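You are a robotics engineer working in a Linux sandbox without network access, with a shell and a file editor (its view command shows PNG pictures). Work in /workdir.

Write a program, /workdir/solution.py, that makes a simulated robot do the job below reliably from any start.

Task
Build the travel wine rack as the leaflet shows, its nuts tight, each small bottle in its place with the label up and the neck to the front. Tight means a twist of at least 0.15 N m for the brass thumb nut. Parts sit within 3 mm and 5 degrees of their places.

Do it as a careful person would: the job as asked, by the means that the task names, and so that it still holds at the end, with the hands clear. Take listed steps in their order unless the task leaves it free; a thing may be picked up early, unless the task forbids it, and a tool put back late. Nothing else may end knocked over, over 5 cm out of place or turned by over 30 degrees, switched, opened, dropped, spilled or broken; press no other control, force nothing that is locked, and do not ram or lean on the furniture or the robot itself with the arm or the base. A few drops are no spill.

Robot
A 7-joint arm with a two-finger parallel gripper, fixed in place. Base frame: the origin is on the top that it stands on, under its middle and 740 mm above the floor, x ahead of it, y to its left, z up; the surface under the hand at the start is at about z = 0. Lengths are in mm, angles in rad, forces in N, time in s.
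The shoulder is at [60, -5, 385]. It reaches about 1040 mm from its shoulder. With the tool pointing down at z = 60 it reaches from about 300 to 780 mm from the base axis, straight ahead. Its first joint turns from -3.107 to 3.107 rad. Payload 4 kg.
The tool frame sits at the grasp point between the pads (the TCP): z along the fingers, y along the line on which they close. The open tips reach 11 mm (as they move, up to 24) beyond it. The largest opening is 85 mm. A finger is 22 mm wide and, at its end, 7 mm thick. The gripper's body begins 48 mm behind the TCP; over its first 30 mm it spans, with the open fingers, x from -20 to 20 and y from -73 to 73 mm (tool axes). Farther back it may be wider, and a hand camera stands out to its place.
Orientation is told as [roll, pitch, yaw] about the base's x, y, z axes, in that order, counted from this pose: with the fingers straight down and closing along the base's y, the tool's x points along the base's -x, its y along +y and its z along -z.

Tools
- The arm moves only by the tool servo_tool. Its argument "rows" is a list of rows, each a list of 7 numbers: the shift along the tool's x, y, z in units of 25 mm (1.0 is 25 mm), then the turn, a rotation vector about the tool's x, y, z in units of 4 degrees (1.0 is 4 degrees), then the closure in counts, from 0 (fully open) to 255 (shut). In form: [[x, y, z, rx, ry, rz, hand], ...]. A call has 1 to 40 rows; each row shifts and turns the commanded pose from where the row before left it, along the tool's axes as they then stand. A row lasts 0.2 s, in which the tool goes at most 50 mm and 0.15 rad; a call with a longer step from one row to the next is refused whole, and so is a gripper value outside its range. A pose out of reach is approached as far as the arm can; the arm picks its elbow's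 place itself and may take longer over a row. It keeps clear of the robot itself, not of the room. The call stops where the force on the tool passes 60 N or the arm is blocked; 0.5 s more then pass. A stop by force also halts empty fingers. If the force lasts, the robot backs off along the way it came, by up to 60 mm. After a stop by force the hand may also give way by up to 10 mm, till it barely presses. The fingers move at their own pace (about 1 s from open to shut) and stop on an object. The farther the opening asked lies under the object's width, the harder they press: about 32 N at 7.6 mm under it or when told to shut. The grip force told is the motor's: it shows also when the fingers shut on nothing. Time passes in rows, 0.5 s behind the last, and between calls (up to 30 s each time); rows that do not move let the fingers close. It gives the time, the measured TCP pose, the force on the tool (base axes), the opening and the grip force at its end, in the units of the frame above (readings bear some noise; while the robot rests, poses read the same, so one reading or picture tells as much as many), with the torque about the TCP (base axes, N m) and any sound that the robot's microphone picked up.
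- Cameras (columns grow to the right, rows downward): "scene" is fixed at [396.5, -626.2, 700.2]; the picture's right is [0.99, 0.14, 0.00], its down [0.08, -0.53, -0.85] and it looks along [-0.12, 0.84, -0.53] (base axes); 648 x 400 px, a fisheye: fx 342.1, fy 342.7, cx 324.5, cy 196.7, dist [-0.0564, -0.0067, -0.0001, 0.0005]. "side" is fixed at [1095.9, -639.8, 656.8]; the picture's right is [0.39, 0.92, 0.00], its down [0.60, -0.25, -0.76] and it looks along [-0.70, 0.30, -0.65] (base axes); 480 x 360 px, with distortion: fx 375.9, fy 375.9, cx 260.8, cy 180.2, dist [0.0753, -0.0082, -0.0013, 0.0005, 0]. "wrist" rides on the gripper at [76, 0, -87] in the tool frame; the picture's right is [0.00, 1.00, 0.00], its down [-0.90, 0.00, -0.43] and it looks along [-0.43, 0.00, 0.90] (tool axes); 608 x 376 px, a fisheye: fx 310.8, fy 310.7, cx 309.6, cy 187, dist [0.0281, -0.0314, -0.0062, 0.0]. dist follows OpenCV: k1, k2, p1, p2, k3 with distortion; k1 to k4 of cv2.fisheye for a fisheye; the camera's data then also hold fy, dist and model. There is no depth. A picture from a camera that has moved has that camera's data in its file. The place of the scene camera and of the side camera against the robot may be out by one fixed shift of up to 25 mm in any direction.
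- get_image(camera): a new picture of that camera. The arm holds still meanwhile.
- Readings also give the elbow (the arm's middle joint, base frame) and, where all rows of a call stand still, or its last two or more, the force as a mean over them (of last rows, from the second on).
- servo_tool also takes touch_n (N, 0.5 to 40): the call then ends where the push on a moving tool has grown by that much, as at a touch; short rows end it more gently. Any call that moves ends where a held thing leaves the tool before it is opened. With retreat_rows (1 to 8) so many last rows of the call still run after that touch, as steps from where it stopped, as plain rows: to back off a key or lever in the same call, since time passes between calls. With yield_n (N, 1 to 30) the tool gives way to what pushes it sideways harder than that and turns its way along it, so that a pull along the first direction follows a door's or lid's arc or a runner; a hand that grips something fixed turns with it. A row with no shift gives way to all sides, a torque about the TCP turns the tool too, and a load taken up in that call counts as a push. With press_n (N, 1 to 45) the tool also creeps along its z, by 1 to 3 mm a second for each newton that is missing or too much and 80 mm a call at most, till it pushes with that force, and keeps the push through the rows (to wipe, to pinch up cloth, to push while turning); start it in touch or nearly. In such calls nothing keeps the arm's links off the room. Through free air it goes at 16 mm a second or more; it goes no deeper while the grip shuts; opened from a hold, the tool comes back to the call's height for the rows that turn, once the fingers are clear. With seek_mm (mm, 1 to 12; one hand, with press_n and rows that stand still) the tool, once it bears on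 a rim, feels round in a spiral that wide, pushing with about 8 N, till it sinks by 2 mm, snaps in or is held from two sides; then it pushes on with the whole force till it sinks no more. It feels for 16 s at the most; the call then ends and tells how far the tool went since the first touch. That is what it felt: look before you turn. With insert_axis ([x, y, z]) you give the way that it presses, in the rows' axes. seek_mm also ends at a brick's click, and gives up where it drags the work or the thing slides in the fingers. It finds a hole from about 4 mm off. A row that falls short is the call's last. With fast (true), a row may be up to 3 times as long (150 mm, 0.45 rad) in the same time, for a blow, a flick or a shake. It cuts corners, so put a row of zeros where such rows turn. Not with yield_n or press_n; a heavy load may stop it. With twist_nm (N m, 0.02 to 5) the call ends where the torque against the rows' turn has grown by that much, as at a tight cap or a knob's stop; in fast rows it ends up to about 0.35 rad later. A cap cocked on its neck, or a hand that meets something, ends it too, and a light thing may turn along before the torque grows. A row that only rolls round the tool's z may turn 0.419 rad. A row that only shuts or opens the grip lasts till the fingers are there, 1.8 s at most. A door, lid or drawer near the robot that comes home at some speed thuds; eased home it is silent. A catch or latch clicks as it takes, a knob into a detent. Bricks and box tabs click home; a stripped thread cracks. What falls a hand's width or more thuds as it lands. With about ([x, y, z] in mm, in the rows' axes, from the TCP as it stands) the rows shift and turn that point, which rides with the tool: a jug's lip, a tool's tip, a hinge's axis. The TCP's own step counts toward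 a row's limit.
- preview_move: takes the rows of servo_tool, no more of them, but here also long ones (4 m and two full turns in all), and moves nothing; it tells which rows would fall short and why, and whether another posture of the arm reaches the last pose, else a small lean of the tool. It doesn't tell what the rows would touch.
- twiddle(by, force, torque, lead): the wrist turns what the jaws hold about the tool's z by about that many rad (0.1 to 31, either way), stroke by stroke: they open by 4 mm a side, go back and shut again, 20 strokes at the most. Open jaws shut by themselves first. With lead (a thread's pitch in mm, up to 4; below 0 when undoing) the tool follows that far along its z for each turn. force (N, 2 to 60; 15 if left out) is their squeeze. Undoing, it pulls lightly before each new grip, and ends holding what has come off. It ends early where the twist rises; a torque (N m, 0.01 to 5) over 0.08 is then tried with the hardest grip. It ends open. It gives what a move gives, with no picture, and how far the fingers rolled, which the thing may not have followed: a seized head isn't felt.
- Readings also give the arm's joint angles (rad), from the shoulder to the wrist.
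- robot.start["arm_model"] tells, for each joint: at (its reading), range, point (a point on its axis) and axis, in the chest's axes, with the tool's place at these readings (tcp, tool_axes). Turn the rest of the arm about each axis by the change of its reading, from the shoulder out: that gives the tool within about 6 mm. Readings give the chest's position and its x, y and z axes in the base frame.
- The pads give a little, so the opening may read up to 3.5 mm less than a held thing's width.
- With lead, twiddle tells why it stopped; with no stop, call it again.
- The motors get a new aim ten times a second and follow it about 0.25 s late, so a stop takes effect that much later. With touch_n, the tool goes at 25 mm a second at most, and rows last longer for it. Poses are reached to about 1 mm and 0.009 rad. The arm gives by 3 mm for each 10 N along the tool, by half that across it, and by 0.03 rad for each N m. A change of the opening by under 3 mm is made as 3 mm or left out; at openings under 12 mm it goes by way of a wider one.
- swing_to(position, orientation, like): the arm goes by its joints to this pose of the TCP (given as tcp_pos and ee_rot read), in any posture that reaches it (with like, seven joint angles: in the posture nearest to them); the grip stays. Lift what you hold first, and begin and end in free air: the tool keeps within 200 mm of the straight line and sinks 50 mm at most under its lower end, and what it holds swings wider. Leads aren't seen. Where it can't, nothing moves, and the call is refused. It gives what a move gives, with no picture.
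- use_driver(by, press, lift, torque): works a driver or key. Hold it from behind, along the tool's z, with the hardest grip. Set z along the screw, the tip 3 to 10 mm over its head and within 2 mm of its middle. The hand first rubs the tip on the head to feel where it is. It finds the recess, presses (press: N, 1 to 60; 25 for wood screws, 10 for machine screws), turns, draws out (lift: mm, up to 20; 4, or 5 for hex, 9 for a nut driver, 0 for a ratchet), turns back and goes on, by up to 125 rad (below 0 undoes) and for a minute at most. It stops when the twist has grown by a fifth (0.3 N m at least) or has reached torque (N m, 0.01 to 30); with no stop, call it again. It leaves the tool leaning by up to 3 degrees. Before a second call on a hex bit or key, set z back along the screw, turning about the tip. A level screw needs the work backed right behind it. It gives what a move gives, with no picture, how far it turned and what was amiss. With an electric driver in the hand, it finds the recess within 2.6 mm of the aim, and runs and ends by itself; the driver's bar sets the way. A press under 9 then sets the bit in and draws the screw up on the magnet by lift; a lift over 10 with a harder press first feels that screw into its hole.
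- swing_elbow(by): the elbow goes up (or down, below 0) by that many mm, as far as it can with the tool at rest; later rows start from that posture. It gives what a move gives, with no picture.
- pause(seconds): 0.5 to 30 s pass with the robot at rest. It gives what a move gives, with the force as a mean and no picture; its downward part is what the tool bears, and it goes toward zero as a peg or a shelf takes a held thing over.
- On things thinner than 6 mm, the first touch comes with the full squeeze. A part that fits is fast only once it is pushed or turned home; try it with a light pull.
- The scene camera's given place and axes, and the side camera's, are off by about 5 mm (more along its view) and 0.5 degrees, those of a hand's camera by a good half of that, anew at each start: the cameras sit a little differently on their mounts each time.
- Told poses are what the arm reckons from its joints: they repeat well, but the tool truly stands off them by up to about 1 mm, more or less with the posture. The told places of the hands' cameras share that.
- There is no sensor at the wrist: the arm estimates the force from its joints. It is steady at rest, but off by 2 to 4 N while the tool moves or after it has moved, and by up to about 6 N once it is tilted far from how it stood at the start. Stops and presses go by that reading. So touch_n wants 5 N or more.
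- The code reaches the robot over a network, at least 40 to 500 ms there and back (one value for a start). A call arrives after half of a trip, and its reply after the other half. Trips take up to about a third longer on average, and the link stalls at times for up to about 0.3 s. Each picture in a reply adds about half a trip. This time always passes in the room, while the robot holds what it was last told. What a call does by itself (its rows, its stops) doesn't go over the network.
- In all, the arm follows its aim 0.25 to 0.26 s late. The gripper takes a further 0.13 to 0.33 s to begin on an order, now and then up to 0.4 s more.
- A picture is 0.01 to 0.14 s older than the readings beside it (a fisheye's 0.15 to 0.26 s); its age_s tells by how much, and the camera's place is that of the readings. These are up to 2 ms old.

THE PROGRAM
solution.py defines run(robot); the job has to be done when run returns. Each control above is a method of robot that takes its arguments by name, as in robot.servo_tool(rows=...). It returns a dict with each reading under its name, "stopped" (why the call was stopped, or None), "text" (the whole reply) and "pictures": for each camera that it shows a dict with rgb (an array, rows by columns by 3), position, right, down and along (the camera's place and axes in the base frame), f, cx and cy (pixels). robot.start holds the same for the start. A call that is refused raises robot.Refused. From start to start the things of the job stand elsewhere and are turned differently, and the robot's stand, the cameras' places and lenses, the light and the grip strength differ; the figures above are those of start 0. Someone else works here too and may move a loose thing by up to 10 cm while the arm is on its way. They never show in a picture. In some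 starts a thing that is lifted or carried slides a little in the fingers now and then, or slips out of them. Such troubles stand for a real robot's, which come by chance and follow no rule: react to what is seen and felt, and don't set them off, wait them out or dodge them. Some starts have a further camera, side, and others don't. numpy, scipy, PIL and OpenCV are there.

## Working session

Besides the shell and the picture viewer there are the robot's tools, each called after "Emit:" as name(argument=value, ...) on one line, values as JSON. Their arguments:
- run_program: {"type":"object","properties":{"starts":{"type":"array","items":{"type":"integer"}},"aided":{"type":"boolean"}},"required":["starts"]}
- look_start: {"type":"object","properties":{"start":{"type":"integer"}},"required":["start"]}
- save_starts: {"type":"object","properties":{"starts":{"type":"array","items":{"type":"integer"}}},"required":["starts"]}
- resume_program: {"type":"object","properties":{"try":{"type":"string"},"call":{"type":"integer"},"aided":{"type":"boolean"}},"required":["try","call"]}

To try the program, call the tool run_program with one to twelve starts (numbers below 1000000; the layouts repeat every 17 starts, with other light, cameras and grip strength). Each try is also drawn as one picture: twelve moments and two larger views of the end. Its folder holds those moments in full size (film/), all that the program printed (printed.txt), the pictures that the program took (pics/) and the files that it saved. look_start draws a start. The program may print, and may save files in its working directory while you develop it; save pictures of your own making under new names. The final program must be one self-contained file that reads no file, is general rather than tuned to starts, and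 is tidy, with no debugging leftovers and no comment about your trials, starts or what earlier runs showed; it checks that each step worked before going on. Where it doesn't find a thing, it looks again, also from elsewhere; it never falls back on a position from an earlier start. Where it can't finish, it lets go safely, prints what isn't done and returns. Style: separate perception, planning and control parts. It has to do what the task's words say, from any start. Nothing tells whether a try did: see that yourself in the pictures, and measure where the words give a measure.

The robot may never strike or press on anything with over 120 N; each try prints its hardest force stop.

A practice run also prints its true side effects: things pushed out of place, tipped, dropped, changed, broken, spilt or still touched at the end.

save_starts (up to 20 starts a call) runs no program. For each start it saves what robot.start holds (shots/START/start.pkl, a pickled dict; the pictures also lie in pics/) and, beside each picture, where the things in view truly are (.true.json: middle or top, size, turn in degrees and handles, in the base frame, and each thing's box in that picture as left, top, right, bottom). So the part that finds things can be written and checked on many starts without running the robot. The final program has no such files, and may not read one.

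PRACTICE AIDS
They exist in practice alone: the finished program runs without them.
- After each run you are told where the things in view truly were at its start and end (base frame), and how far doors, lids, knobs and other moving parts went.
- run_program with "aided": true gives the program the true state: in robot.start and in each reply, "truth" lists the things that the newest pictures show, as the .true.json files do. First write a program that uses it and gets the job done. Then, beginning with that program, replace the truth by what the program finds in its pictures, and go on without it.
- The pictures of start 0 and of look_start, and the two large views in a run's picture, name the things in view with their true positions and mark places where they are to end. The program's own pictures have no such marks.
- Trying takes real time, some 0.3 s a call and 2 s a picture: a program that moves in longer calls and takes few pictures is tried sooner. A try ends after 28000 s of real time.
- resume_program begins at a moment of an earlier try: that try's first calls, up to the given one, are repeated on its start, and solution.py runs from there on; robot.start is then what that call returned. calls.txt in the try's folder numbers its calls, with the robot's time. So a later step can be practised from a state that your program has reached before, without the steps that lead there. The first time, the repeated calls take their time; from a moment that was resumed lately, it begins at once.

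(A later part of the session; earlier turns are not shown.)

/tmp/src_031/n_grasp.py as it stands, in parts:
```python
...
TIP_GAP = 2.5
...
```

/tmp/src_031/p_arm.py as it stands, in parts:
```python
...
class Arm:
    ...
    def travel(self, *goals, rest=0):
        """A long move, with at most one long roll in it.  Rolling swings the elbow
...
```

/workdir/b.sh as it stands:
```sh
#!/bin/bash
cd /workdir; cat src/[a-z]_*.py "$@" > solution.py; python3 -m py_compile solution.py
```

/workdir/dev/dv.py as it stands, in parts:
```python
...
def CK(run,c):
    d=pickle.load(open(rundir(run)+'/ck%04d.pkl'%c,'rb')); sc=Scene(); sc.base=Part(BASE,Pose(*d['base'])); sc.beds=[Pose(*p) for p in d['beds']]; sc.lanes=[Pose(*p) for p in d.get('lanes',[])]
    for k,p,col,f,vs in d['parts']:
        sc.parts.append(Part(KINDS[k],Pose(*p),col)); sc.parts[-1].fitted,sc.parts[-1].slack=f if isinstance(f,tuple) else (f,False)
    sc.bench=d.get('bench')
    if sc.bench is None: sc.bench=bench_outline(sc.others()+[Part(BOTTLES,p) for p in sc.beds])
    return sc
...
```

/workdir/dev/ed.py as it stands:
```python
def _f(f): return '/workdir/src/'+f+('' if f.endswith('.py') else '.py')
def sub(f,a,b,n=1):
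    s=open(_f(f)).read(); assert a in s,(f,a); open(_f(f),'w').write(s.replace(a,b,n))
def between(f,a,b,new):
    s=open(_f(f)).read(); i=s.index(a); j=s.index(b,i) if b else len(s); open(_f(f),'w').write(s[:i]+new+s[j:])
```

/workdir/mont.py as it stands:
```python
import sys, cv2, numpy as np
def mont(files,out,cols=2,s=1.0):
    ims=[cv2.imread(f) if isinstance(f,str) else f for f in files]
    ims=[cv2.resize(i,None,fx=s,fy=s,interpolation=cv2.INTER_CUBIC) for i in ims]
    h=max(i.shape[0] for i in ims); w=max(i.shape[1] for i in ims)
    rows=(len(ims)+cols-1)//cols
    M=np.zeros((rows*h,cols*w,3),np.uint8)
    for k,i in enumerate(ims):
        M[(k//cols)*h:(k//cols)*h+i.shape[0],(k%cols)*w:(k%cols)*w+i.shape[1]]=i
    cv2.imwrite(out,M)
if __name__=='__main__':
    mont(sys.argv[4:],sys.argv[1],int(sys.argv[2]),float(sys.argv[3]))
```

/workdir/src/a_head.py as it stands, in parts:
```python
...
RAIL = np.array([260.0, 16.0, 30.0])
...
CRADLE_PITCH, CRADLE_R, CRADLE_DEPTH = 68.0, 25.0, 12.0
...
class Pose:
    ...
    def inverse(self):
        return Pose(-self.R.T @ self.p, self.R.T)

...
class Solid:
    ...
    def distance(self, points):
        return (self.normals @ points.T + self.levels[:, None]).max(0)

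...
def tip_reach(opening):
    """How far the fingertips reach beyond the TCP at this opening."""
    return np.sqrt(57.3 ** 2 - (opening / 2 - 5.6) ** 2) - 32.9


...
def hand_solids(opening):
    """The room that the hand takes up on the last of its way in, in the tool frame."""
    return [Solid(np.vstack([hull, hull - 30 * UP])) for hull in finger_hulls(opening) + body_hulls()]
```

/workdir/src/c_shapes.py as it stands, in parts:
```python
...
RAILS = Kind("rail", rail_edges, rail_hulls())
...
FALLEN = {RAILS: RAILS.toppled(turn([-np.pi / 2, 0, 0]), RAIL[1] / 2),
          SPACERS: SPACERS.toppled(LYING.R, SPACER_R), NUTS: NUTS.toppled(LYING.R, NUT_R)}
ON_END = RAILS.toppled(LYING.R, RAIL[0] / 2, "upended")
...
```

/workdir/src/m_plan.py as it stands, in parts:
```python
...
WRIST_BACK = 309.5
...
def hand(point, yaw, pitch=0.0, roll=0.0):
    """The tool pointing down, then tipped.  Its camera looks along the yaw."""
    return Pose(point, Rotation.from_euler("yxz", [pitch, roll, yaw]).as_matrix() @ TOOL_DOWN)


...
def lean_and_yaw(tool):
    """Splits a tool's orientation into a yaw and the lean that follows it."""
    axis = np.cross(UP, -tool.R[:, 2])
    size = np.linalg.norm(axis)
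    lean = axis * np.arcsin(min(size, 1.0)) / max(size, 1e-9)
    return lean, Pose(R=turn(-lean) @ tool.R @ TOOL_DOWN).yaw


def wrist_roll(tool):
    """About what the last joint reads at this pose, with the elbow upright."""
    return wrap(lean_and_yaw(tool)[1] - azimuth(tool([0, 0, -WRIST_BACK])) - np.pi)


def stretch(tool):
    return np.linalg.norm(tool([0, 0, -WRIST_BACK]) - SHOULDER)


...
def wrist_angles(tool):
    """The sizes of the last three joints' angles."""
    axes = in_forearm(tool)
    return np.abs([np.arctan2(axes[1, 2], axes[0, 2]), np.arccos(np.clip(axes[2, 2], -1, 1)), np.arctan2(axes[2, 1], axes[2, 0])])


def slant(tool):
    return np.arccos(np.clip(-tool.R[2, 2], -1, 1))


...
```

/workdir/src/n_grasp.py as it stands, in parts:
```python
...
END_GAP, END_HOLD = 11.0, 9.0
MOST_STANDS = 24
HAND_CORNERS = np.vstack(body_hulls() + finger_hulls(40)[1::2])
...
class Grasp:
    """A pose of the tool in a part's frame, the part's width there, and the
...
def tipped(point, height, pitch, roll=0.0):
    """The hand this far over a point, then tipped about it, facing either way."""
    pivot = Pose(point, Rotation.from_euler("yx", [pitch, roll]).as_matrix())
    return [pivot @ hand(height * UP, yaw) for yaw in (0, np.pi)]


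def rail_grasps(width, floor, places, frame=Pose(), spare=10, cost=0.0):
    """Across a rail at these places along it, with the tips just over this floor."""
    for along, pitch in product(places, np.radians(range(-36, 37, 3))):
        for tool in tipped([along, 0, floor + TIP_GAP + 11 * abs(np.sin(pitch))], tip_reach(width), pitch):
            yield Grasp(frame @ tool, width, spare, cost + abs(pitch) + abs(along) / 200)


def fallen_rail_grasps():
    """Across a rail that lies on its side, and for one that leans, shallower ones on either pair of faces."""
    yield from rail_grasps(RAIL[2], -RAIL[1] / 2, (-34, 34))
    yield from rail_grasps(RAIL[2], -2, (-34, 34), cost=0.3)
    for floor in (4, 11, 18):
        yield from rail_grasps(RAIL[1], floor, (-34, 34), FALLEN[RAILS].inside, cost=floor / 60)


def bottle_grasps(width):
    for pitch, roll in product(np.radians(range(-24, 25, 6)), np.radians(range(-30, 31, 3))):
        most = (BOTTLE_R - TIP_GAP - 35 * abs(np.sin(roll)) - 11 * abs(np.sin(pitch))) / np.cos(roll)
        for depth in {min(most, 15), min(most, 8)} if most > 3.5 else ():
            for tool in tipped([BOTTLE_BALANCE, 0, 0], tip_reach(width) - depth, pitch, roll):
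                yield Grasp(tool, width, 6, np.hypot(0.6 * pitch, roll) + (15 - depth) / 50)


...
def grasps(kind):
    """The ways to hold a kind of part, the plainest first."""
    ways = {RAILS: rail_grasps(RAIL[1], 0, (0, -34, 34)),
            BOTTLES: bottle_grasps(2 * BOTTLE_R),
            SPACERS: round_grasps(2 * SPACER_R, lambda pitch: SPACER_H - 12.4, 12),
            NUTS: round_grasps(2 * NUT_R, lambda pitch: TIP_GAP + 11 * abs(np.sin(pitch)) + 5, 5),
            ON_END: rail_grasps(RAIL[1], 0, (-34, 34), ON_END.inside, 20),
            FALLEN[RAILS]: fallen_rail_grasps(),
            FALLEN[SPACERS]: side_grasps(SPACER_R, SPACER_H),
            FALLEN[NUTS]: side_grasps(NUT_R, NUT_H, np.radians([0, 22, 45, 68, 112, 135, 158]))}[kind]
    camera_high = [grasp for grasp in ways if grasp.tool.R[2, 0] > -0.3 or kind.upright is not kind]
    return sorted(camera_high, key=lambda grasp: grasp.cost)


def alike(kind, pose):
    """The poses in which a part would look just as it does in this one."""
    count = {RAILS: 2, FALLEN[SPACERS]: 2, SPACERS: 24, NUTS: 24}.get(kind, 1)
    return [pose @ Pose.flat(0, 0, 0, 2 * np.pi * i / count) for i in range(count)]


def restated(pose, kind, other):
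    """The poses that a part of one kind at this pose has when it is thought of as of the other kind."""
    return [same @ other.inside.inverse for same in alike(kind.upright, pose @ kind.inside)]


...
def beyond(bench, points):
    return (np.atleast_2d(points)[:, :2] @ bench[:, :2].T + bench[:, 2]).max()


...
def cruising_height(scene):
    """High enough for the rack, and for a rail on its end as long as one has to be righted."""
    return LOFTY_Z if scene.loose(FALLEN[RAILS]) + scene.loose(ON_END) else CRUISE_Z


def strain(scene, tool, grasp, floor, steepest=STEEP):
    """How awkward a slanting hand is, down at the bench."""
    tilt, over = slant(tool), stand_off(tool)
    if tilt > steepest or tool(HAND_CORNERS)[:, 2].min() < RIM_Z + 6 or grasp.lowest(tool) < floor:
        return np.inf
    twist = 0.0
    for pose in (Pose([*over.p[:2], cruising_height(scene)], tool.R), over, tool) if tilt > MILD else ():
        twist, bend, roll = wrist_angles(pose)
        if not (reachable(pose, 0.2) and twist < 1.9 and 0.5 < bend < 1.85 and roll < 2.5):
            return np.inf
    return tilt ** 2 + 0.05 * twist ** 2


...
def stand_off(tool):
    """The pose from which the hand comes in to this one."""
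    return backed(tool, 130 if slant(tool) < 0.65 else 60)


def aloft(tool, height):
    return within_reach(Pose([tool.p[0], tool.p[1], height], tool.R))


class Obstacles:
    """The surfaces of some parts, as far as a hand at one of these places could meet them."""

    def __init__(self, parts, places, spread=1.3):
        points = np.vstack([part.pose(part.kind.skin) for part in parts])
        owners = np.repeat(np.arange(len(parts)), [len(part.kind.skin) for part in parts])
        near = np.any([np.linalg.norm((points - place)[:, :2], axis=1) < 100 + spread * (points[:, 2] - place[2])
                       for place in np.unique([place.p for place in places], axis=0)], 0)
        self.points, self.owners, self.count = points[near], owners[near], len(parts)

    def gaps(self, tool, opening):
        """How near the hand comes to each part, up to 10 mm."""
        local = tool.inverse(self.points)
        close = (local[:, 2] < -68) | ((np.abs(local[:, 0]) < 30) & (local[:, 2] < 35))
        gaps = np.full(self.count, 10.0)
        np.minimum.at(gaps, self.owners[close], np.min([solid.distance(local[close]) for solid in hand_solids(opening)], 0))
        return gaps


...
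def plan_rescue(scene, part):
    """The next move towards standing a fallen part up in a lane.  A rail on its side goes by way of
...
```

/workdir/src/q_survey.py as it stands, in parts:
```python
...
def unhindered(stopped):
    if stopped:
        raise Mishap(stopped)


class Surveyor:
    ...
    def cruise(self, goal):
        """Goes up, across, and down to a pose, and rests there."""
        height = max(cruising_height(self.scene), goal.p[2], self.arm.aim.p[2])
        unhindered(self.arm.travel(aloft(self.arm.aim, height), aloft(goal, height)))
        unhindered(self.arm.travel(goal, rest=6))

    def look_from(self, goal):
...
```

```bash
cd /workdir; cat > /tmp/p.py <<'E'
exec(open('/workdir/dev/ed.py').read())
between('n_grasp','def rail_grasps','def bottle_grasps','''def rail_grasps(width, floor, places, steepest=36, spare=10, cost=0.0):
    """Across a rail at these places along it, with the tips just over this floor."""
    for along, pitch in product(places, np.radians(range(-steepest, steepest + 1, 3))):
        for tool in tipped([along, 0, floor + TIP_GAP + 11 * abs(np.sin(pitch))], tip_reach(width), pitch):
            yield Grasp(tool, width, spare, cost + abs(pitch) + abs(along) / 200)


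def toppled_rail_grasps(kind, deep, shallow=()):
    """By the faces that it is usually held by, down to these floors; on its side, also by its top and its foot."""
    for floor in deep:
        for grasp in rail_grasps(RAIL[1], floor, TEETH, 48, 20 if kind is ON_END else 10, floor / 60):
            grasp.tool = kind.inside @ grasp.tool
            yield grasp
    for floor in shallow:
        yield from rail_grasps(RAIL[2], floor - RAIL[1] / 2, TEETH, 48, cost=floor / 20)


''')
sub('n_grasp','rail_grasps(RAIL[1], 0, (0, -34, 34))','rail_grasps(RAIL[1], 0, (0, *TEETH))')
sub('n_grasp','rail_grasps(RAIL[1], 0, (-34, 34), ON_END.inside, 20)','toppled_rail_grasps(ON_END, (0,))')
sub('n_grasp','fallen_rail_grasps(),','toppled_rail_grasps(FALLEN[RAILS], (4, 11, 18), (0, 6)),')
sub('n_grasp','MOST_STANDS = 24','TEETH, MOST_STANDS = (-CRADLE_PITCH / 2, CRADLE_PITCH / 2), 40')
between('n_grasp','    camera_high = [','def alike','''
    def usable(grasp):
        """A part that stands is held with the camera high over it; a fallen one just has to miss the hand's body."""
        if kind.upright is kind:
            return grasp.tool.R[2, 0] > -0.3
        return min(solid.distance(grasp.tool.inverse(kind.skin)).min() for solid in hand_solids(0)[4:]) > -10
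    return sorted(filter(usable, ways), key=lambda grasp: grasp.cost)


''')
sub('n_grasp',"min(solid.distance(grasp.tool.inverse(kind.skin)).min() for solid in hand_solids(0)[4:]) > -10","min(solid.distance(grasp.tool.inverse(kind.skin)).min() for solid in hand_solids(0)[4:]) > 8")
sub('n_grasp','twist < 1.9 and 0.5 < bend < 1.85','twist < 2.4 and 0.5 < bend < 1.85')
E
python3 /tmp/p.py
cat > /tmp/a.py <<'E'
exec(open('/workdir/dev/dv.py').read())
def deg(t): return '%.0f%s/w%.0f/r%.1f/%s/s%.0f'%(np.degrees(slant(t)),'h' if t.R[2,0]>0 else 'l',beyond(sc.bench,stand_off(t)([0,0,-WRIST_BACK])),wrist_roll(t),wrist_angles(t).round(1),stretch(t))
for k in (*FALLEN.values(),ON_END): print(k.name,len(grasps(k)))
for R,c in (((31,227),526),((31,228),629)):
    sc=CK(R,c); p=[p for p in sc.parts if p.fallen][0]
    for _ in range(4):
        t=time.time(); m=plan_rescue(sc,p)
        if not m: print('none'); break
        print(R,p,'%.0fs'%(time.time()-t),m.grasp.width,deg(m.start@m.grasp.tool),'>',m.goal.p.round(),deg(m.goal@m.grasp.tool)); p.pose=m.goal
        for kind in (p.kind.upright, ON_END):
            st=[q for q in restated(p.pose,p.kind,kind) if q.R[2,2]>.99]
            if st and kind.upright is p.kind.upright: p.kind,p.pose=kind,st[0]
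        if not p.fallen: break
E
OMP_NUM_THREADS=1 python3 /tmp/a.py
```

```text
fallen rail 630
fallen spacer 314
fallen nut 590
upended rail 122
(31, 227) fallen rail 4s 30.0 44h/w-56/r0.8/[1.5 0.5 2.2]/s599 > [ 700. -463.  135.] 45l/w-42/r1.9/[0.9 1.  1.5]/s680
(31, 227) upended rail 0s 16.0 45h/w-22/r0.8/[1.1 0.6 1.6]/s617 > [  65. -411.   20.] 45l/w-32/r0.9/[0.7 1.1 0.4]/s541
(31, 228) fallen rail 4s 30.0 42h/w-19/r0.7/[0.8 0.7 1.2]/s714 > [ 691. -463.  135.] 48l/w-35/r1.9/[1.  1.  1.3]/s670
(31, 228) upended rail 0s 16.0 42l/w-16/r-2.3/[1.1 0.6 1.4]/s621 > [ 781. -410.   20.] 48h/w-68/r0.7/[1.3 0.5 1.8]/s668
```

```bash
cd /workdir; cat > /tmp/p.py <<'E'
exec(open('/workdir/dev/ed.py').read())
between('n_grasp','def rail_grasps','def bottle_grasps','''def rail_grasps(width, floor, places, steepest=36, spare=10, cost=0.0):
    """Across a rail at these places along it, with the tips just over this floor and the camera well over the rail."""
    for along, pitch in product(places, np.radians(range(-steepest, steepest + 1, 3))):
        for tool in tipped([along, 0, floor + TIP_GAP + 11 * abs(np.sin(pitch))], tip_reach(width), pitch):
            if tool.R[2, 0] > -0.56:
                yield Grasp(tool, width, spare, cost + abs(pitch) + abs(along) / 200)


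def toppled_rail_grasps(kind, by_sides, by_top=()):
    """By a rail's sides, or by its top and its foot, with the tips so far short of its far face."""
    for short in by_sides:
        for grasp in rail_grasps(RAIL[1], short, TEETH, 48, 20 if kind is ON_END else 10, short / 60):
            grasp.tool = kind.inside @ grasp.tool
            yield grasp
    for short in by_top:
        yield from rail_grasps(RAIL[2], short - RAIL[1] / 2, TEETH, 48, cost=short / 20)


''')
between('n_grasp','''
    def usable(grasp):''','def alike','''    camera_high = [grasp for grasp in ways if grasp.tool.R[2, 0] > -0.3 or kind.upright is not kind]
    return sorted(camera_high, key=lambda grasp: grasp.cost)


''')
sub('q_survey','''        """Goes up, across, and down to a pose, and rests there."""
        height = max(cruising_height(self.scene), goal.p[2], self.arm.aim.p[2])
        unhindered(self.arm.travel(aloft(self.arm.aim, height), aloft(goal, height)))
        unhindered(self.arm.travel(goal, rest=6))
''','''        """Goes up, across, and down to a pose, and rests there.  A steep hand crosses upright."""
        arm = self.arm
        height = max(cruising_height(self.scene), goal.p[2], arm.aim.p[2])
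        rising, sinking = overhead(arm.aim, height), overhead(goal, height)[::-1]
        unhindered(arm.travel(*rising, sinking[0]))
        unhindered(arm.travel(*sinking[1:], goal, rest=6))
''')
sub('n_grasp','''class Obstacles:''','''def overhead(tool, height):
    """The way up from a pose to this height, where a steep hand turns upright."""
    over = aloft(tool, height)
    return [over, aloft(hand(over.p, lean_and_yaw(tool)[1]), height)] if slant(tool) > 0.65 else [over]


class Obstacles:''')
E
python3 /tmp/p.py; OMP_NUM_THREADS=1 python3 /tmp/a.py
```

```text
fallen rail 560
fallen spacer 314
fallen nut 590
upended rail 112
(31, 227) fallen rail 3s 30.0 44h/w-56/r0.8/[1.5 0.5 2.2]/s599 > [ 700. -463.  135.] 45l/w-42/r1.9/[0.9 1.  1.5]/s680
(31, 227) upended rail 0s 16.0 45l/w-22/r-2.3/[1.2 0.6 1.3]/s619 > [ 730. -464.   20.] 45h/w-20/r0.8/[1.1 0.6 1.7]/s672
(31, 228) fallen rail 3s 30.0 42h/w-19/r0.7/[0.8 0.7 1.2]/s714 > [ 691. -463.  135.] 48l/w-35/r1.9/[1.  1.  1.3]/s670
(31, 228) upended rail 0s 16.0 42l/w-16/r-2.3/[1.1 0.6 1.4]/s621 > [ 781. -410.   20.] 48h/w-68/r0.7/[1.3 0.5 1.8]/s668
```

```bash
cd /workdir; ./b.sh dev/dbg.py; echo 031_start227/ck0481.pkl > dev/resume; sed -n '479,483p' runs/031_start227/calls.txt | cut -c1-100
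```

```text
479 909.3 s get_image
480 913.7 s servo_tool
481 913.9 s get_image
482 928.5 s servo_tool
483 930.6 s servo_tool
```

Emit:
resume_program(try="031_start227", call=481, aided=true)

```text
start 227: the program ran to its end; ended at 2513 s after 499 calls; force stops 0; side effects: none; picture: runs/032_start227/film.png
truly, at the start (base frame, mm): marble rack base middle [382.0, -220.0, 68.0], turned -75.0 degrees; small green-labelled bottle middle [-19.0, -265.0, 30.0], turned 173.0 degrees; small red-labelled bottle middle [55.0, -270.0, 30.0], turned -7.0 degrees; small blue-labelled bottle middle [128.0, -283.0, 30.0], turned 173.0 degrees; walnut rail middle [66.0, -412.0, 20.0], turned -7.0 degrees; brass spacer middle [203.0, -220.0, 31.0], turned -7.0 degrees; walnut rail middle [59.0, -465.0, 20.0], turned -7.0 degrees; brass spacer middle [196.0, -270.0, 31.0], turned -7.0 degrees; small white-labelled bottle middle [833.0, -270.0, 30.0], turned 0.0 degrees; small purple-labelled bottle middle [759.0, -274.0, 30.0], turned 180.0 degrees; small yellow-labelled bottle middle [685.0, -270.0, 30.0], turned 0.0 degrees; walnut rail middle [731.0, -409.0, 20.0], turned 0.0 degrees; brass spacer middle [619.0, -202.0, 31.0], turned 0.0 degrees; walnut rail middle [731.0, -463.0, 20.0], turned 0.0 degrees; brass spacer middle [619.0, -252.0, 31.0], turned 0.0 degrees; brass thumb nut middle [190.0, -320.0, 16.0], turned -7.0 degrees
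truly, at the end (base frame, mm): marble rack base middle [382.0, -219.0, 68.0], turned -75.0 degrees; small green-labelled bottle middle [346.0, -229.0, 141.0], turned 104.0 degrees; small red-labelled bottle middle [330.0, -163.0, 59.0], turned 105.0 degrees; small blue-labelled bottle middle [364.0, -295.0, 59.0], turned 105.0 degrees; walnut rail middle [345.0, -230.0, 31.0], turned -75.0 degrees; brass spacer middle [452.0, -323.0, 72.0], turned 20.0 degrees; walnut rail middle [421.0, -208.0, 31.0], turned -75.0 degrees; brass spacer middle [375.0, -344.0, 72.0], turned 9.0 degrees; small white-labelled bottle middle [347.0, -229.0, 59.0], turned 105.0 degrees; small purple-labelled bottle middle [363.0, -295.0, 141.0], turned 104.0 degrees; small yellow-labelled bottle middle [329.0, -163.0, 141.0], turned 104.0 degrees; walnut rail middle [422.0, -209.0, 113.0], turned 105.0 degrees; brass spacer middle [313.0, -116.0, 72.0], turned -37.0 degrees; walnut rail middle [344.0, -229.0, 113.0], turned 105.0 degrees; brass spacer middle [391.0, -96.0, 72.0], turned -39.0 degrees; brass thumb nut middle [452.0, -323.0, 139.0], turned -67.0 degrees
The rack is built.
```

```bash
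cd /workdir && ls && cat dev/resume && wc -l src/*.py && cat dev/ev.sh && dev/ev.sh 032_start227 | tail -60
```

```text
__pycache__
b.sh
dev
mont.py
pics
pr.sh
runs
shots
solution.py
src
start0
v
031_start227/ck0481.pkl
   181 src/a_head.py
    75 src/b_cam.py
   233 src/c_shapes.py
   132 src/d_fit.py
   183 src/f_find.py
   169 src/g_scene.py
    87 src/m_plan.py
   451 src/n_grasp.py
   128 src/p_arm.py
   138 src/q_survey.py
   362 src/r_handle.py
   125 src/s_job.py
  2264 total
#!/bin/bash
# ev.sh run [from-pattern]: the main events
grep -E '^(==|!!|find|    SOUND)' /workdir/runs/$1/log.txt | sed -e 's/-0\.0\b/0/g; s/\b0\.0\b/0/g; s/; the commanded.*//; s/pitch,roll //; s/\(SOUND c[0-9]*\).*heard:/\1/' | cut -c1-${W:-120} | awk '/^find/{n++; if(n>1){last=$0; next}} !/^find/{if(n>1)print last" (x"n")"; n=0} {print}' | sed -n "/${2:-==}/,\$p"
== TAKE fallen rail [721.0 -441.5 15.7 -2.2 1.4 -1.2] to [318.8 242.6 135.0 143.6 89.9 -51.9] [48.0 0] c481
== TAKE upended rail [700.2 -463.4 135.0 0 0 179.7] to [327.0 271.4 20.0 -53.6 -89.9 128.1] [-45.0 0] c509
== TAKE rail [730.2 -463.6 5.0 0 0 179.7] to [0 -40.0 98.0 0 0 0] [21.0 0] c536
== INSPECT c571
== TAKE nut [618.9 -352.0 5.0 0 0 150.0] to [-118.0 -40.0 128.0 0 0 180.0] [0 0] c581
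== TIGHTEN [313.2 -116.2 134.3] lean 0.00 20 c614
== TAKE nut [619.1 -301.9 5.0 0 0 165.0] to [-118.0 40.0 128.0 0 0 180.0] [0 0] c653
== TIGHTEN [390.4 -95.3 134.3] lean 0.00 20 c681
== TAKE nut [184.1 -369.4 5.0 0 0 180.0] to [118.0 -40.0 128.0 0 0 180.0] [0 0] c721
== TIGHTEN [374.8 -344.0 133.7] lean 0.00 20 c744
== TAKE nut [190.6 -319.8 5.0 0 0 165.0] to [118.0 40.0 128.0 0 0 180.0] [0 0] c787
== TIGHTEN [451.7 -323.0 133.8] lean 0.00 20 c833
== INSPECT c869
== TAKE green bottle [-18.5 -263.3 29.5 0 0 -97.2] to [0 -37.0 140.5 0 0 -90.0] [0 0] c880
== TAKE purple bottle [55.7 -270.3 29.5 0 0 82.4] to [68.0 -37.0 140.5 0 0 -90.0] [0 0] c912
== TAKE yellow bottle [685.2 -270.8 29.5 0 0 89.7] to [-68.0 -37.0 140.5 0 0 -90.0] [0 0] c941
== INSPECT c970
```

```bash
cd /workdir && cat src/a_head.py src/b_cam.py src/c_shapes.py
```

```text
"""Builds the travel wine rack: rails, bottles, spacers, rails, nuts, bottles.

The file has five parts: what is known of the parts and the hand, perception,
planning, control, and the job itself.  Lengths are in mm, angles in rad.
"""
from contextlib import suppress
from functools import lru_cache
from heapq import heappop, heappush
from itertools import combinations, groupby, islice, product, takewhile

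import cv2
import numpy as np
from scipy import ndimage
from scipy.spatial import ConvexHull
from scipy.spatial.transform import Rotation

# =============================================================================
# Knowledge: the kit, the leaflet and the hand
# =============================================================================
# The rack's frame: origin on the table under the slab's middle, x to the right
# and y to the back as seen from the front, which bears the brass strip.
SLAB = np.array([270.0, 150.0, 16.0])
ROD_X, ROD_Y, ROD_R, ROD_TOP = 118.0, 40.0, 3.0, 136.0
STRIP_HALF = 65.0

# A rail's frame: origin under its middle, x along it.
RAIL = np.array([260.0, 16.0, 30.0])
HOLE_R = 3.3
CRADLE_PITCH, CRADLE_R, CRADLE_DEPTH = 68.0, 25.0, 12.0

# Spacers and nuts have their origin under their middle.
SPACER_R, SPACER_H, BORE_R = 7.3, 52.0, 3.7
NUT_R, NUT_H, NUT_WALL = 10.5, 22.0, 12.0
THREAD_PITCH = 1.0

# A bottle's frame: origin in its middle, x to the neck, z through the label.
BOTTLE_R, BOTTLE_HALF, CAP_R = 24.5, 95.0, 12.6
LABEL_X, LABEL_ARC = (-65.0, 10.0), 1.17
SHOULDER_X, CAP_X = 24.0, 55.0
BOTTLE_BALANCE = -20.0

# The leaflet: the heights of the tiers, and the bottles from left to right.
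LOWER_Z = SLAB[2]
SPACER_Z = LOWER_Z + RAIL[2]
UPPER_Z = SPACER_Z + SPACER_H
NUT_Z = UPPER_Z + RAIL[2]
LOWER_ROW, UPPER_ROW = ("red", "white", "blue"), ("yellow", "green", "purple")
BOTTLE_Y, BOTTLE_OVER_RAIL = -37.0, RAIL[2] - CRADLE_DEPTH + BOTTLE_R

# In the trays, the spacers stand on pegs.
TRAY_Z, RIM_Z = 5.0, 12.0
PEG_R, PEG_H = 3.0, 14.0

TOOL_DOWN = np.diag([-1.0, 1.0, -1.0])
UP = np.array([0.0, 0.0, 1.0])


class Trouble(Exception):
    """A step that could not be done."""


class Mishap(Trouble):
    """Something went wrong that another try may put right."""


def turn(vector):
    return Rotation.from_rotvec(vector).as_matrix()


def unit(vector):
    return vector / np.linalg.norm(vector)


def wrap(angle, period=2 * np.pi):
    return (angle + period / 2) % period - period / 2


class Pose:
    """A rigid placement.  Called on points, it carries them to the outer frame."""

    def __init__(self, p=(0, 0, 0), R=np.eye(3)):
        self.p, self.R = np.array(p, float), np.array(R, float)

    @staticmethod
    def flat(x, y, z, yaw=0.0):
        return Pose([x, y, z], turn([0, 0, yaw]))

    def __call__(self, points):
        return np.asarray(points, float) @ self.R.T + self.p

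    def __matmul__(self, other):
        return Pose(self(other.p), self.R @ other.R)

    @property
    def inverse(self):
        return Pose(-self.R.T @ self.p, self.R.T)

    @property
    def yaw(self):
        return np.arctan2(self.R[1, 0], self.R[0, 0])

    def shifted(self, by):
        return Pose(self.p + by, self.R)

    def nudged(self, step):
        """This pose, shifted and turned along its own axes."""
        return self @ Pose(step[:3], turn(step[3:6]))

    def step_to(self, other):
        rel = self.inverse @ other
        return np.concatenate([rel.p, Rotation.from_matrix(rel.R).as_rotvec()])


def box(xs, ys, zs):
    return np.array([[x, y, z] for x in xs for y in ys for z in zs], float)


def spokes(first, last, count):
    angles = np.linspace(first, last, count)
    return np.column_stack([np.cos(angles), np.sin(angles), np.zeros(count)])


def turned(*rings):
    """The corners of a body of revolution round z, from (radius, z) pairs."""
    return np.vstack([radius * spokes(0, 2 * np.pi, 17)[1:] + z * UP for radius, z in rings])


class Solid:
    """A convex body, given by its corners."""

    def __init__(self, corners):
        self.corners = corners
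        faces = np.unique(ConvexHull(corners).equations.round(5), axis=0)
        self.normals, self.levels = faces[:, :3], faces[:, 3]

    def distance(self, points):
        return (self.normals @ points.T + self.levels[:, None]).max(0)

    def skin(self, spacing):
        """Points all over its surface."""
        grid = box(*(np.linspace(low, high, int((high - low) / spacing) + 2)
                     for low, high in zip(self.corners.min(0), self.corners.max(0))))
        heights = grid @ self.normals.T + self.levels
        onto = grid - heights.max(1)[:, None] * self.normals[heights.argmax(1)]
        return onto[np.abs(heights.max(1)) < spacing / 2]

    def crosses(self, start, ends, margin):
        """Which of the lines from start to these ends come within the margin."""
        rate = (ends - start) @ self.normals.T + 1e-9
        share = (margin - self.normals @ start - self.levels) / rate
        return np.where(rate < 0, share, 0).max(1) < np.where(rate > 0, share, 1).min(1)


def tip_reach(opening):
    """How far the fingertips reach beyond the TCP at this opening."""
    return np.sqrt(57.3 ** 2 - (opening / 2 - 5.6) ** 2) - 32.9


def finger_hulls(opening):
    """The fingers and their knuckles as convex point sets in the tool frame."""
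    half, tip = opening / 2, tip_reach(opening)
    hulls = []
    for side in (-1, 1):
        hulls.append(np.vstack([box((-11, 11), (side * half, side * (half + 7.5)), (tip, tip - 38)),
                                box((-8, 8), (side * (half + 13.7),), (tip - 9, tip - 38))]))
        hulls.append(np.vstack([box((-14, 14), (side * half, side * (half + 14)), (tip - 38,)),
                                box((-12, 12), (side * (half + 31),), (tip - 46,)),
                                box((-20, 20), (side * 8, side * 66), (-80,))]))
    return hulls


def body_hulls():
    """The gripper's body and wrist, the camera, and the two boxes beside it."""
    return [turned((36, -70), (46, -100), (46, -280)), box((62, 98), (-14, 14), (-80, -135)),
            box((30, 80), (-48, 48), (-135, -190)), box((-65, -35), (-20, 20), (-95, -145))]


@lru_cache(None)
def hand_solids(opening):
    """The room that the hand takes up on the last of its way in, in the tool frame."""
    return [Solid(np.vstack([hull, hull - 30 * UP])) for hull in finger_hulls(opening) + body_hulls()]

# =============================================================================
# Perception: pictures
# =============================================================================
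def told_camera(picture):
    u, _, vt = np.linalg.svd(np.array([picture[k] for k in ("right", "down", "along")], float).T)
    return Pose(picture["position"], u @ vt)


class View:
    """One picture of the wrist camera, with the tool's pose when it was taken
    and the camera's mount, which is its pose in the tool frame."""

    def __init__(self, picture, tool, opening, mount):
        self.rgb = np.ascontiguousarray(picture["rgb"][..., :3])
        self.focal = np.array([picture["f"], picture.get("fy", picture["f"])], float)
        self.centre = np.array([picture["cx"], picture["cy"]], float)
        self.dist = np.array(picture.get("dist", [0, 0, 0, 0]), float)
        self.tool, self.opening = tool, opening
        self.remount(mount)
        r, g, b = np.moveaxis(self.rgb.astype(np.float32), 2, 0)
        self.channels = np.dstack([(r + 2 * g + b) / 4, r - g, (r + g) / 2 - b])
        self.free = self._lens_mask() & ~self.covered([tool(h) for h in finger_hulls(opening)], 4)

    def remount(self, mount):
        self.mount, self.camera = mount, self.tool @ mount

    def _stretch(self, angle):
        return 1 + sum(k * angle ** (2 * i + 2) for i, k in enumerate(self.dist))

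    def project(self, points):
        q = (np.asarray(points, float) - self.camera.p) @ self.camera.R
        radius = np.maximum(np.hypot(q[..., 0], q[..., 1]), 1e-9)
        angle = np.minimum(np.arctan2(radius, q[..., 2]), 1.3)
        return self.centre + self.focal * q[..., :2] * (angle * self._stretch(angle) / radius)[..., None]

    def rays(self, pixels):
        q = (np.asarray(pixels, float) - self.centre) / self.focal
        radius = np.maximum(np.hypot(q[..., 0], q[..., 1]), 1e-9)
        angle = radius
        for _ in range(8):
            angle = radius / self._stretch(angle)
        local = np.concatenate([q * (np.sin(angle) / radius)[..., None], np.cos(angle)[..., None]], -1)
        return local @ self.camera.R.T

    def on_level(self, pixels, z):
        rays = self.rays(pixels)
        return self.camera.p + rays * ((z - self.camera.p[2]) / rays[..., 2])[..., None]

    def _lens_mask(self):
        rows, cols = np.indices(self.rgb.shape[:2])
        mask = np.hypot(cols - self.centre[0], rows - self.centre[1]) < 0.98 * self.focal[0]
        mask[:3] = mask[-3:] = False
        mask[:, :3] = mask[:, -3:] = False
        return mask

    def covered(self, hulls, margin=2):
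        """The pixels behind which these convex point sets stand."""
        mask = np.zeros(self.rgb.shape[:2], np.uint8)
        for hull in hulls:
            pixels = self.project(hull).astype(np.float32)
            cv2.fillConvexPoly(mask, np.round(cv2.convexHull(pixels)).astype(np.int32), 1)
        return cv2.dilate(mask, np.ones((2 * margin + 1,) * 2, np.uint8)) > 0

    def sample(self, image, pixels):
        flat = pixels.reshape(-1, pixels.shape[-2], 2).astype(np.float32)
        values = cv2.remap(image, flat[..., 0], flat[..., 1], cv2.INTER_LINEAR, borderMode=cv2.BORDER_REPLICATE)
        return values.reshape(pixels.shape[:-1] + image.shape[2:])

    @staticmethod
    def inside(mask, pixels):
        col, row = np.moveaxis(np.round(pixels).astype(int), -1, 0)
        within = (col >= 0) & (col < mask.shape[1]) & (row >= 0) & (row < mask.shape[0])
        return within & mask[np.clip(row, 0, mask.shape[0] - 1), np.clip(col, 0, mask.shape[1] - 1)]


# =============================================================================
# Perception: the outlines that the parts show to an eye, in their own frames
# =============================================================================
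ROD_FEET = box((-ROD_X, ROD_X), (-ROD_Y, ROD_Y), (0,))
HOLES = box((-ROD_X, ROD_X), (0,), (0,))
LYING = Pose(R=[[0, 0, 1], [0, -1, 0], [1, 0, 0]])


class Edge:
    """A curve of a part.  `out` points away from the part, where it is a border."""

    def __init__(self, points, out=None, weight=1.0, tag=""):
        self.points, self.weight, self.tag = np.asarray(points, float), weight, tag
        self.out = np.zeros_like(self.points) + (0 if out is None else out)


def line(a, b, spacing=2.0):
    count = max(3, int(np.linalg.norm(np.subtract(b, a)) / spacing))
    return np.linspace(a, b, count)


def grazing(eye, radius):
    """The bearing of an eye from the z axis, and half the arc it sees of a cylinder."""
    return np.arctan2(eye[1], eye[0]), np.arccos(min(1.0, radius / max(np.hypot(eye[0], eye[1]), 1e-6)))


def flanks(eye, radius, low, high, spacing=1.5, **how):
    """The two side lines of a cylinder round the z axis."""
    bearing, half = grazing(eye, radius)
    if half < 0.5:
        return []
    return [Edge(line(low * UP, high * UP, spacing) + radius * out, out, **how)
            for out in spokes(bearing - half, bearing + half, 2)]


def rim(radius, z, first=0.0, last=2 * np.pi, border=1.0, spacing=1.2, **how):
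    out = spokes(first, last, max(5, int(radius * (last - first) / spacing)))
    return Edge(radius * out + z * UP, border * out, **how)


def near_rim(eye, radius, z, share=0.85, **how):
    bearing, half = grazing(eye, radius)
    return [rim(radius, z, bearing - share * half, bearing + share * half, **how)] if half > 0.5 else []


def placed(edges, pose):
    return [Edge(pose(e.points), e.out @ pose.R.T, e.weight, e.tag) for e in edges]


def rod_edges(eye, low=SLAB[2] + 3, spacing=2.0):
    bearing, _ = grazing(eye, ROD_R)
    tip = rim(ROD_R - 0.3, ROD_TOP - 0.3, bearing + 1.8, bearing + 2 * np.pi - 1.8, spacing=0.8, tag="tip")
    return flanks(eye, ROD_R, low, ROD_TOP - 1, spacing, tag="rod") + [tip]


def stub_edges(eye):
    """What stands out of an upper rail of a rod."""
    return rod_edges(eye, NUT_Z + 0.5, 0.8) + near_rim(eye, HOLE_R, NUT_Z, spacing=0.8, tag="hole")


def base_edges(eye):
    x, y, z = SLAB * [0.5, 0.5, 1]
    edges = []
    for s in (-1, 1):
        edges.append(Edge(line([4 - x, s * y, z], [x - 4, s * y, z], 3), [0, s, 0], tag="slab"))
        edges.append(Edge(line([s * x, 4 - y, z], [s * x, y - 4, z], 3), [s, 0, 0], tag="slab"))
    for foot in ROD_FEET:
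        edges += placed(rod_edges(eye - foot), Pose(foot))
    return edges


def rail_top(x):
    """The height of a rail's top along it."""
    across = np.abs(x - CRADLE_PITCH * np.clip(np.round(x / CRADLE_PITCH), -1, 1))
    hollow = np.sqrt(np.maximum(CRADLE_R ** 2 - across ** 2, 0)) - CRADLE_R + CRADLE_DEPTH
    return RAIL[2] - np.maximum(hollow, 0)


def rail_edges(eye):
    x, y, z = RAIL * [0.5, 0.5, 1]
    xs = np.linspace(2 - x, x - 2, 130)
    lip = np.sqrt(CRADLE_R ** 2 - (CRADLE_R - CRADLE_DEPTH) ** 2)
    top_seen = eye[2] - z > 0.25 * abs(eye[1])
    edges = []
    for s in (-1, 1):
        top = np.column_stack([xs, np.full(len(xs), s * y), rail_top(xs)])
        if s * eye[1] > y + 0.05 * eye[2]:
            edges.append(Edge(top, weight=0.5, tag="ridge") if top_seen else Edge(top, UP, tag="ridge"))
            edges.append(Edge(line([2 - x, s * y, 0], [x - 2, s * y, 0]), -UP, 0.5, "foot"))
            if not top_seen:
                edges += [Edge(line([end, s * y, 2], [end, s * y, z - 2], 1), [end, 0, 0], tag="end") for end in (-x, x)]
        elif top_seen:
            edges.append(Edge(top, [0, s, 0], tag="top"))
        if top_seen:
            if s * eye[0] < x:
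                edges.append(Edge(line([s * x, 1.5 - y, z], [s * x, y - 1.5, z], 1.5), [s, 0, 0], tag="end"))
            edges += placed([rim(HOLE_R, z, border=0, weight=1.5, tag="hole")], Pose([s * ROD_X, 0, 0]))
            for middle in (-CRADLE_PITCH, 0, CRADLE_PITCH):
                at = middle + s * lip
                edges.append(Edge(line([at, 1.5 - y, z], [at, y - 1.5, z], 1.5), tag="lip"))
    return edges


def tube_end(eye, radius, bore, z, facing):
    """An end of a tube round the z axis, which faces up (1) or down (-1)."""
    bearing, half = grazing(eye, radius)
    if facing * (eye[2] - z) < 0.2 * np.hypot(eye[0], eye[1]):
        return [Edge(edge.points, facing * UP, 0.8, "foot") for edge in near_rim(eye, radius, z)]
    return [rim(radius, z, bearing + half, bearing + 2 * np.pi - half, tag="top"),
            rim(bore, z, border=0, weight=0.4, tag="bore")]


def spacer_edges(eye):
    return (flanks(eye, SPACER_R, 1.5, SPACER_H - 1.5, tag="flank")
            + tube_end(eye, SPACER_R, BORE_R, 0.2, -1) + tube_end(eye, SPACER_R, BORE_R, SPACER_H - 0.2, 1))


def nut_edges(eye):
    edges = flanks(eye, NUT_R, 1.5, NUT_WALL - 1, 1.2, tag="flank") + tube_end(eye, NUT_R, HOLE_R, 0.3, -1)
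    radii = np.array([NUT_R, NUT_R, NUT_H - NUT_WALL])
    sight = (eye - NUT_WALL * UP) / radii
    distance = np.linalg.norm(sight)
    side = unit(np.cross(sight, UP + 1e-6))
    over = np.cross(side, sight / distance)
    arc = spokes(-0.05, np.pi + 0.05, 28)
    out = arc[:, :1] * side + arc[:, 1:2] * over
    dome = sight / distance ** 2 + out * np.sqrt(1 - distance ** -2)
    return edges + [Edge(dome * radii + NUT_WALL * UP, out, tag="dome")]


def bottle_edges(eye):
    """Worked out with the bottle stood on its foot, its label towards x."""
    eye = LYING.inverse(eye)
    bearing, half = grazing(eye, BOTTLE_R)
    edges = flanks(eye, BOTTLE_R, 4 - BOTTLE_HALF, SHOULDER_X, 3, weight=0.5, tag="body")
    edges += flanks(eye, CAP_R, CAP_X + 2, BOTTLE_HALF - 2, 2, tag="cap")
    edges += near_rim(eye, CAP_R, CAP_X, 0.7, border=0, tag="collar")
    edges += near_rim(eye, CAP_R, BOTTLE_HALF, 0.7, border=0, tag="crown")
    edges += near_rim(eye, BOTTLE_R - 0.5, -BOTTLE_HALF, 0.7, border=0, weight=0.4, spacing=2, tag="heel")
    first, last = max(0.08 - LABEL_ARC, bearing - 0.85 * half), min(LABEL_ARC - 0.08, bearing + 0.85 * half)
    if last > first + 0.2:
        edges += [rim(BOTTLE_R, at, first, last, 0, 1.5, tag="label%d" % i) for i, at in enumerate(LABEL_X)]
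    for side in (-LABEL_ARC, LABEL_ARC):
        if abs(wrap(side - bearing)) < 0.8 * half:
            seam = line((LABEL_X[0] + 2) * UP, (LABEL_X[1] - 2) * UP, 3)
            edges.append(Edge(seam + BOTTLE_R * spokes(side, side, 1), tag="seam"))
    return placed(edges, LYING)


def rail_hulls():
    x, y, z = RAIL * [0.5, 0.5, 1]
    hulls = [box((-x, x), (-y, y), (0, z - CRADLE_DEPTH))]
    for low, high in ((-x, -89), (-47, -21), (21, 47), (89, x)):
        hulls.append(np.vstack([box((low, high), (-y, y), (z,)),
                                box((max(low - 13, -x), min(high + 13, x)), (-y, y), (z - CRADLE_DEPTH,))]))
    return hulls


class Kind:
    """A kind of part: its outline, its bulk, the height of its origin over what it
    rests on, and the angle by which it turns as its ends shift by a millimetre."""

    def __init__(self, name, outline, hulls, rest=0.0, round_=False):
        self.name, self.outline, self.rest = name, outline, rest
        self.upright, self.inside = self, Pose()
        self.solids = [Solid(hull) for hull in hulls]
        self.corners = np.vstack(hulls)
        self.swing = 0.0 if round_ else 1 / self.corners[:, 0].max()
        self.cores = np.array([hull.mean(0) for hull in hulls])
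        self.skin = np.vstack([solid.skin(5.0) for solid in self.solids])
        self.bounds = Solid(box(*zip(self.corners.min(0), self.corners.max(0))))

    def toppled(self, turning, rest, how="fallen"):
        """The same thing resting on another side, with the origin in its middle."""
        inside = Pose(R=turning) @ Pose(-self.bounds.corners.mean(0))
        kind = Kind(f"{how} {self.name}", lambda eye: placed(self.outline(inside.inverse(eye)), inside),
                    [inside(solid.corners) for solid in self.solids], rest)
        kind.upright, kind.inside = self, inside
        return kind


BASE = Kind("base", base_edges, [box((-SLAB[0] / 2, SLAB[0] / 2), (-SLAB[1] / 2, SLAB[1] / 2), (0, SLAB[2]))]
            + [turned((ROD_R, SLAB[2]), (ROD_R, ROD_TOP)) + foot for foot in ROD_FEET])
RAILS = Kind("rail", rail_edges, rail_hulls())
SPACERS = Kind("spacer", spacer_edges, [turned((SPACER_R, 0), (SPACER_R, SPACER_H))], round_=True)
NUTS = Kind("nut", nut_edges, [turned((NUT_R, 0), (NUT_R, NUT_WALL + 2), (4, NUT_H))], round_=True)
BOTTLES = Kind("bottle", bottle_edges,
               [LYING(turned((BOTTLE_R, -BOTTLE_HALF), (BOTTLE_R, SHOULDER_X), (21, 37), (CAP_R, 48))),
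                LYING(turned((CAP_R, 48), (CAP_R, BOTTLE_HALF)))], BOTTLE_R)
PEGS = Kind("peg", None, [turned((PEG_R, 0), (PEG_R, PEG_H))], round_=True)
ROUND = (SPACERS, NUTS)
FALLEN = {RAILS: RAILS.toppled(turn([-np.pi / 2, 0, 0]), RAIL[1] / 2),
          SPACERS: SPACERS.toppled(LYING.R, SPACER_R), NUTS: NUTS.toppled(LYING.R, NUT_R)}
ON_END = RAILS.toppled(LYING.R, RAIL[0] / 2, "upended")


class Part:
    """One thing on the bench."""

    def __init__(self, kind, pose, colour=None, views=()):
        self.kind, self.pose, self.colour, self.views = kind, pose, colour, views
        self.fitted, self.slack = False, kind is NUTS

    def __str__(self):
        return " ".join(filter(None, (self.colour, self.kind.name)))

    @property
    def fallen(self):
        return self.kind is not self.kind.upright

    @property
    def bottom(self):
        return self.pose(self.kind.corners)[:, 2].min()

    def overlaps(self, other):
        return min(a.clearance(b.pose(b.kind.cores)) for a, b in ((self, other), (other, self))) < 3

    def clearance(self, points, enough=15.0):
        """How near these points come to the part, up to `enough`."""
        local = self.pose.inverse(points)
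        local = local[self.kind.bounds.distance(local) < enough]
        return min(solid.distance(local).min(initial=enough) for solid in self.kind.solids)

    def hides(self, eye, points):
        """Which of these points the part hides from an eye."""
        sight = points - eye
        ends = self.pose.inverse(points - 4 * sight / np.linalg.norm(sight, axis=1, keepdims=True))
        eye = self.pose.inverse(eye)
        hidden = self.kind.bounds.crosses(eye, ends, 1.0)
        if hidden.any():
            hidden[hidden] = np.any([solid.crosses(eye, ends[hidden], 1.0) for solid in self.kind.solids], 0)
        return hidden
```

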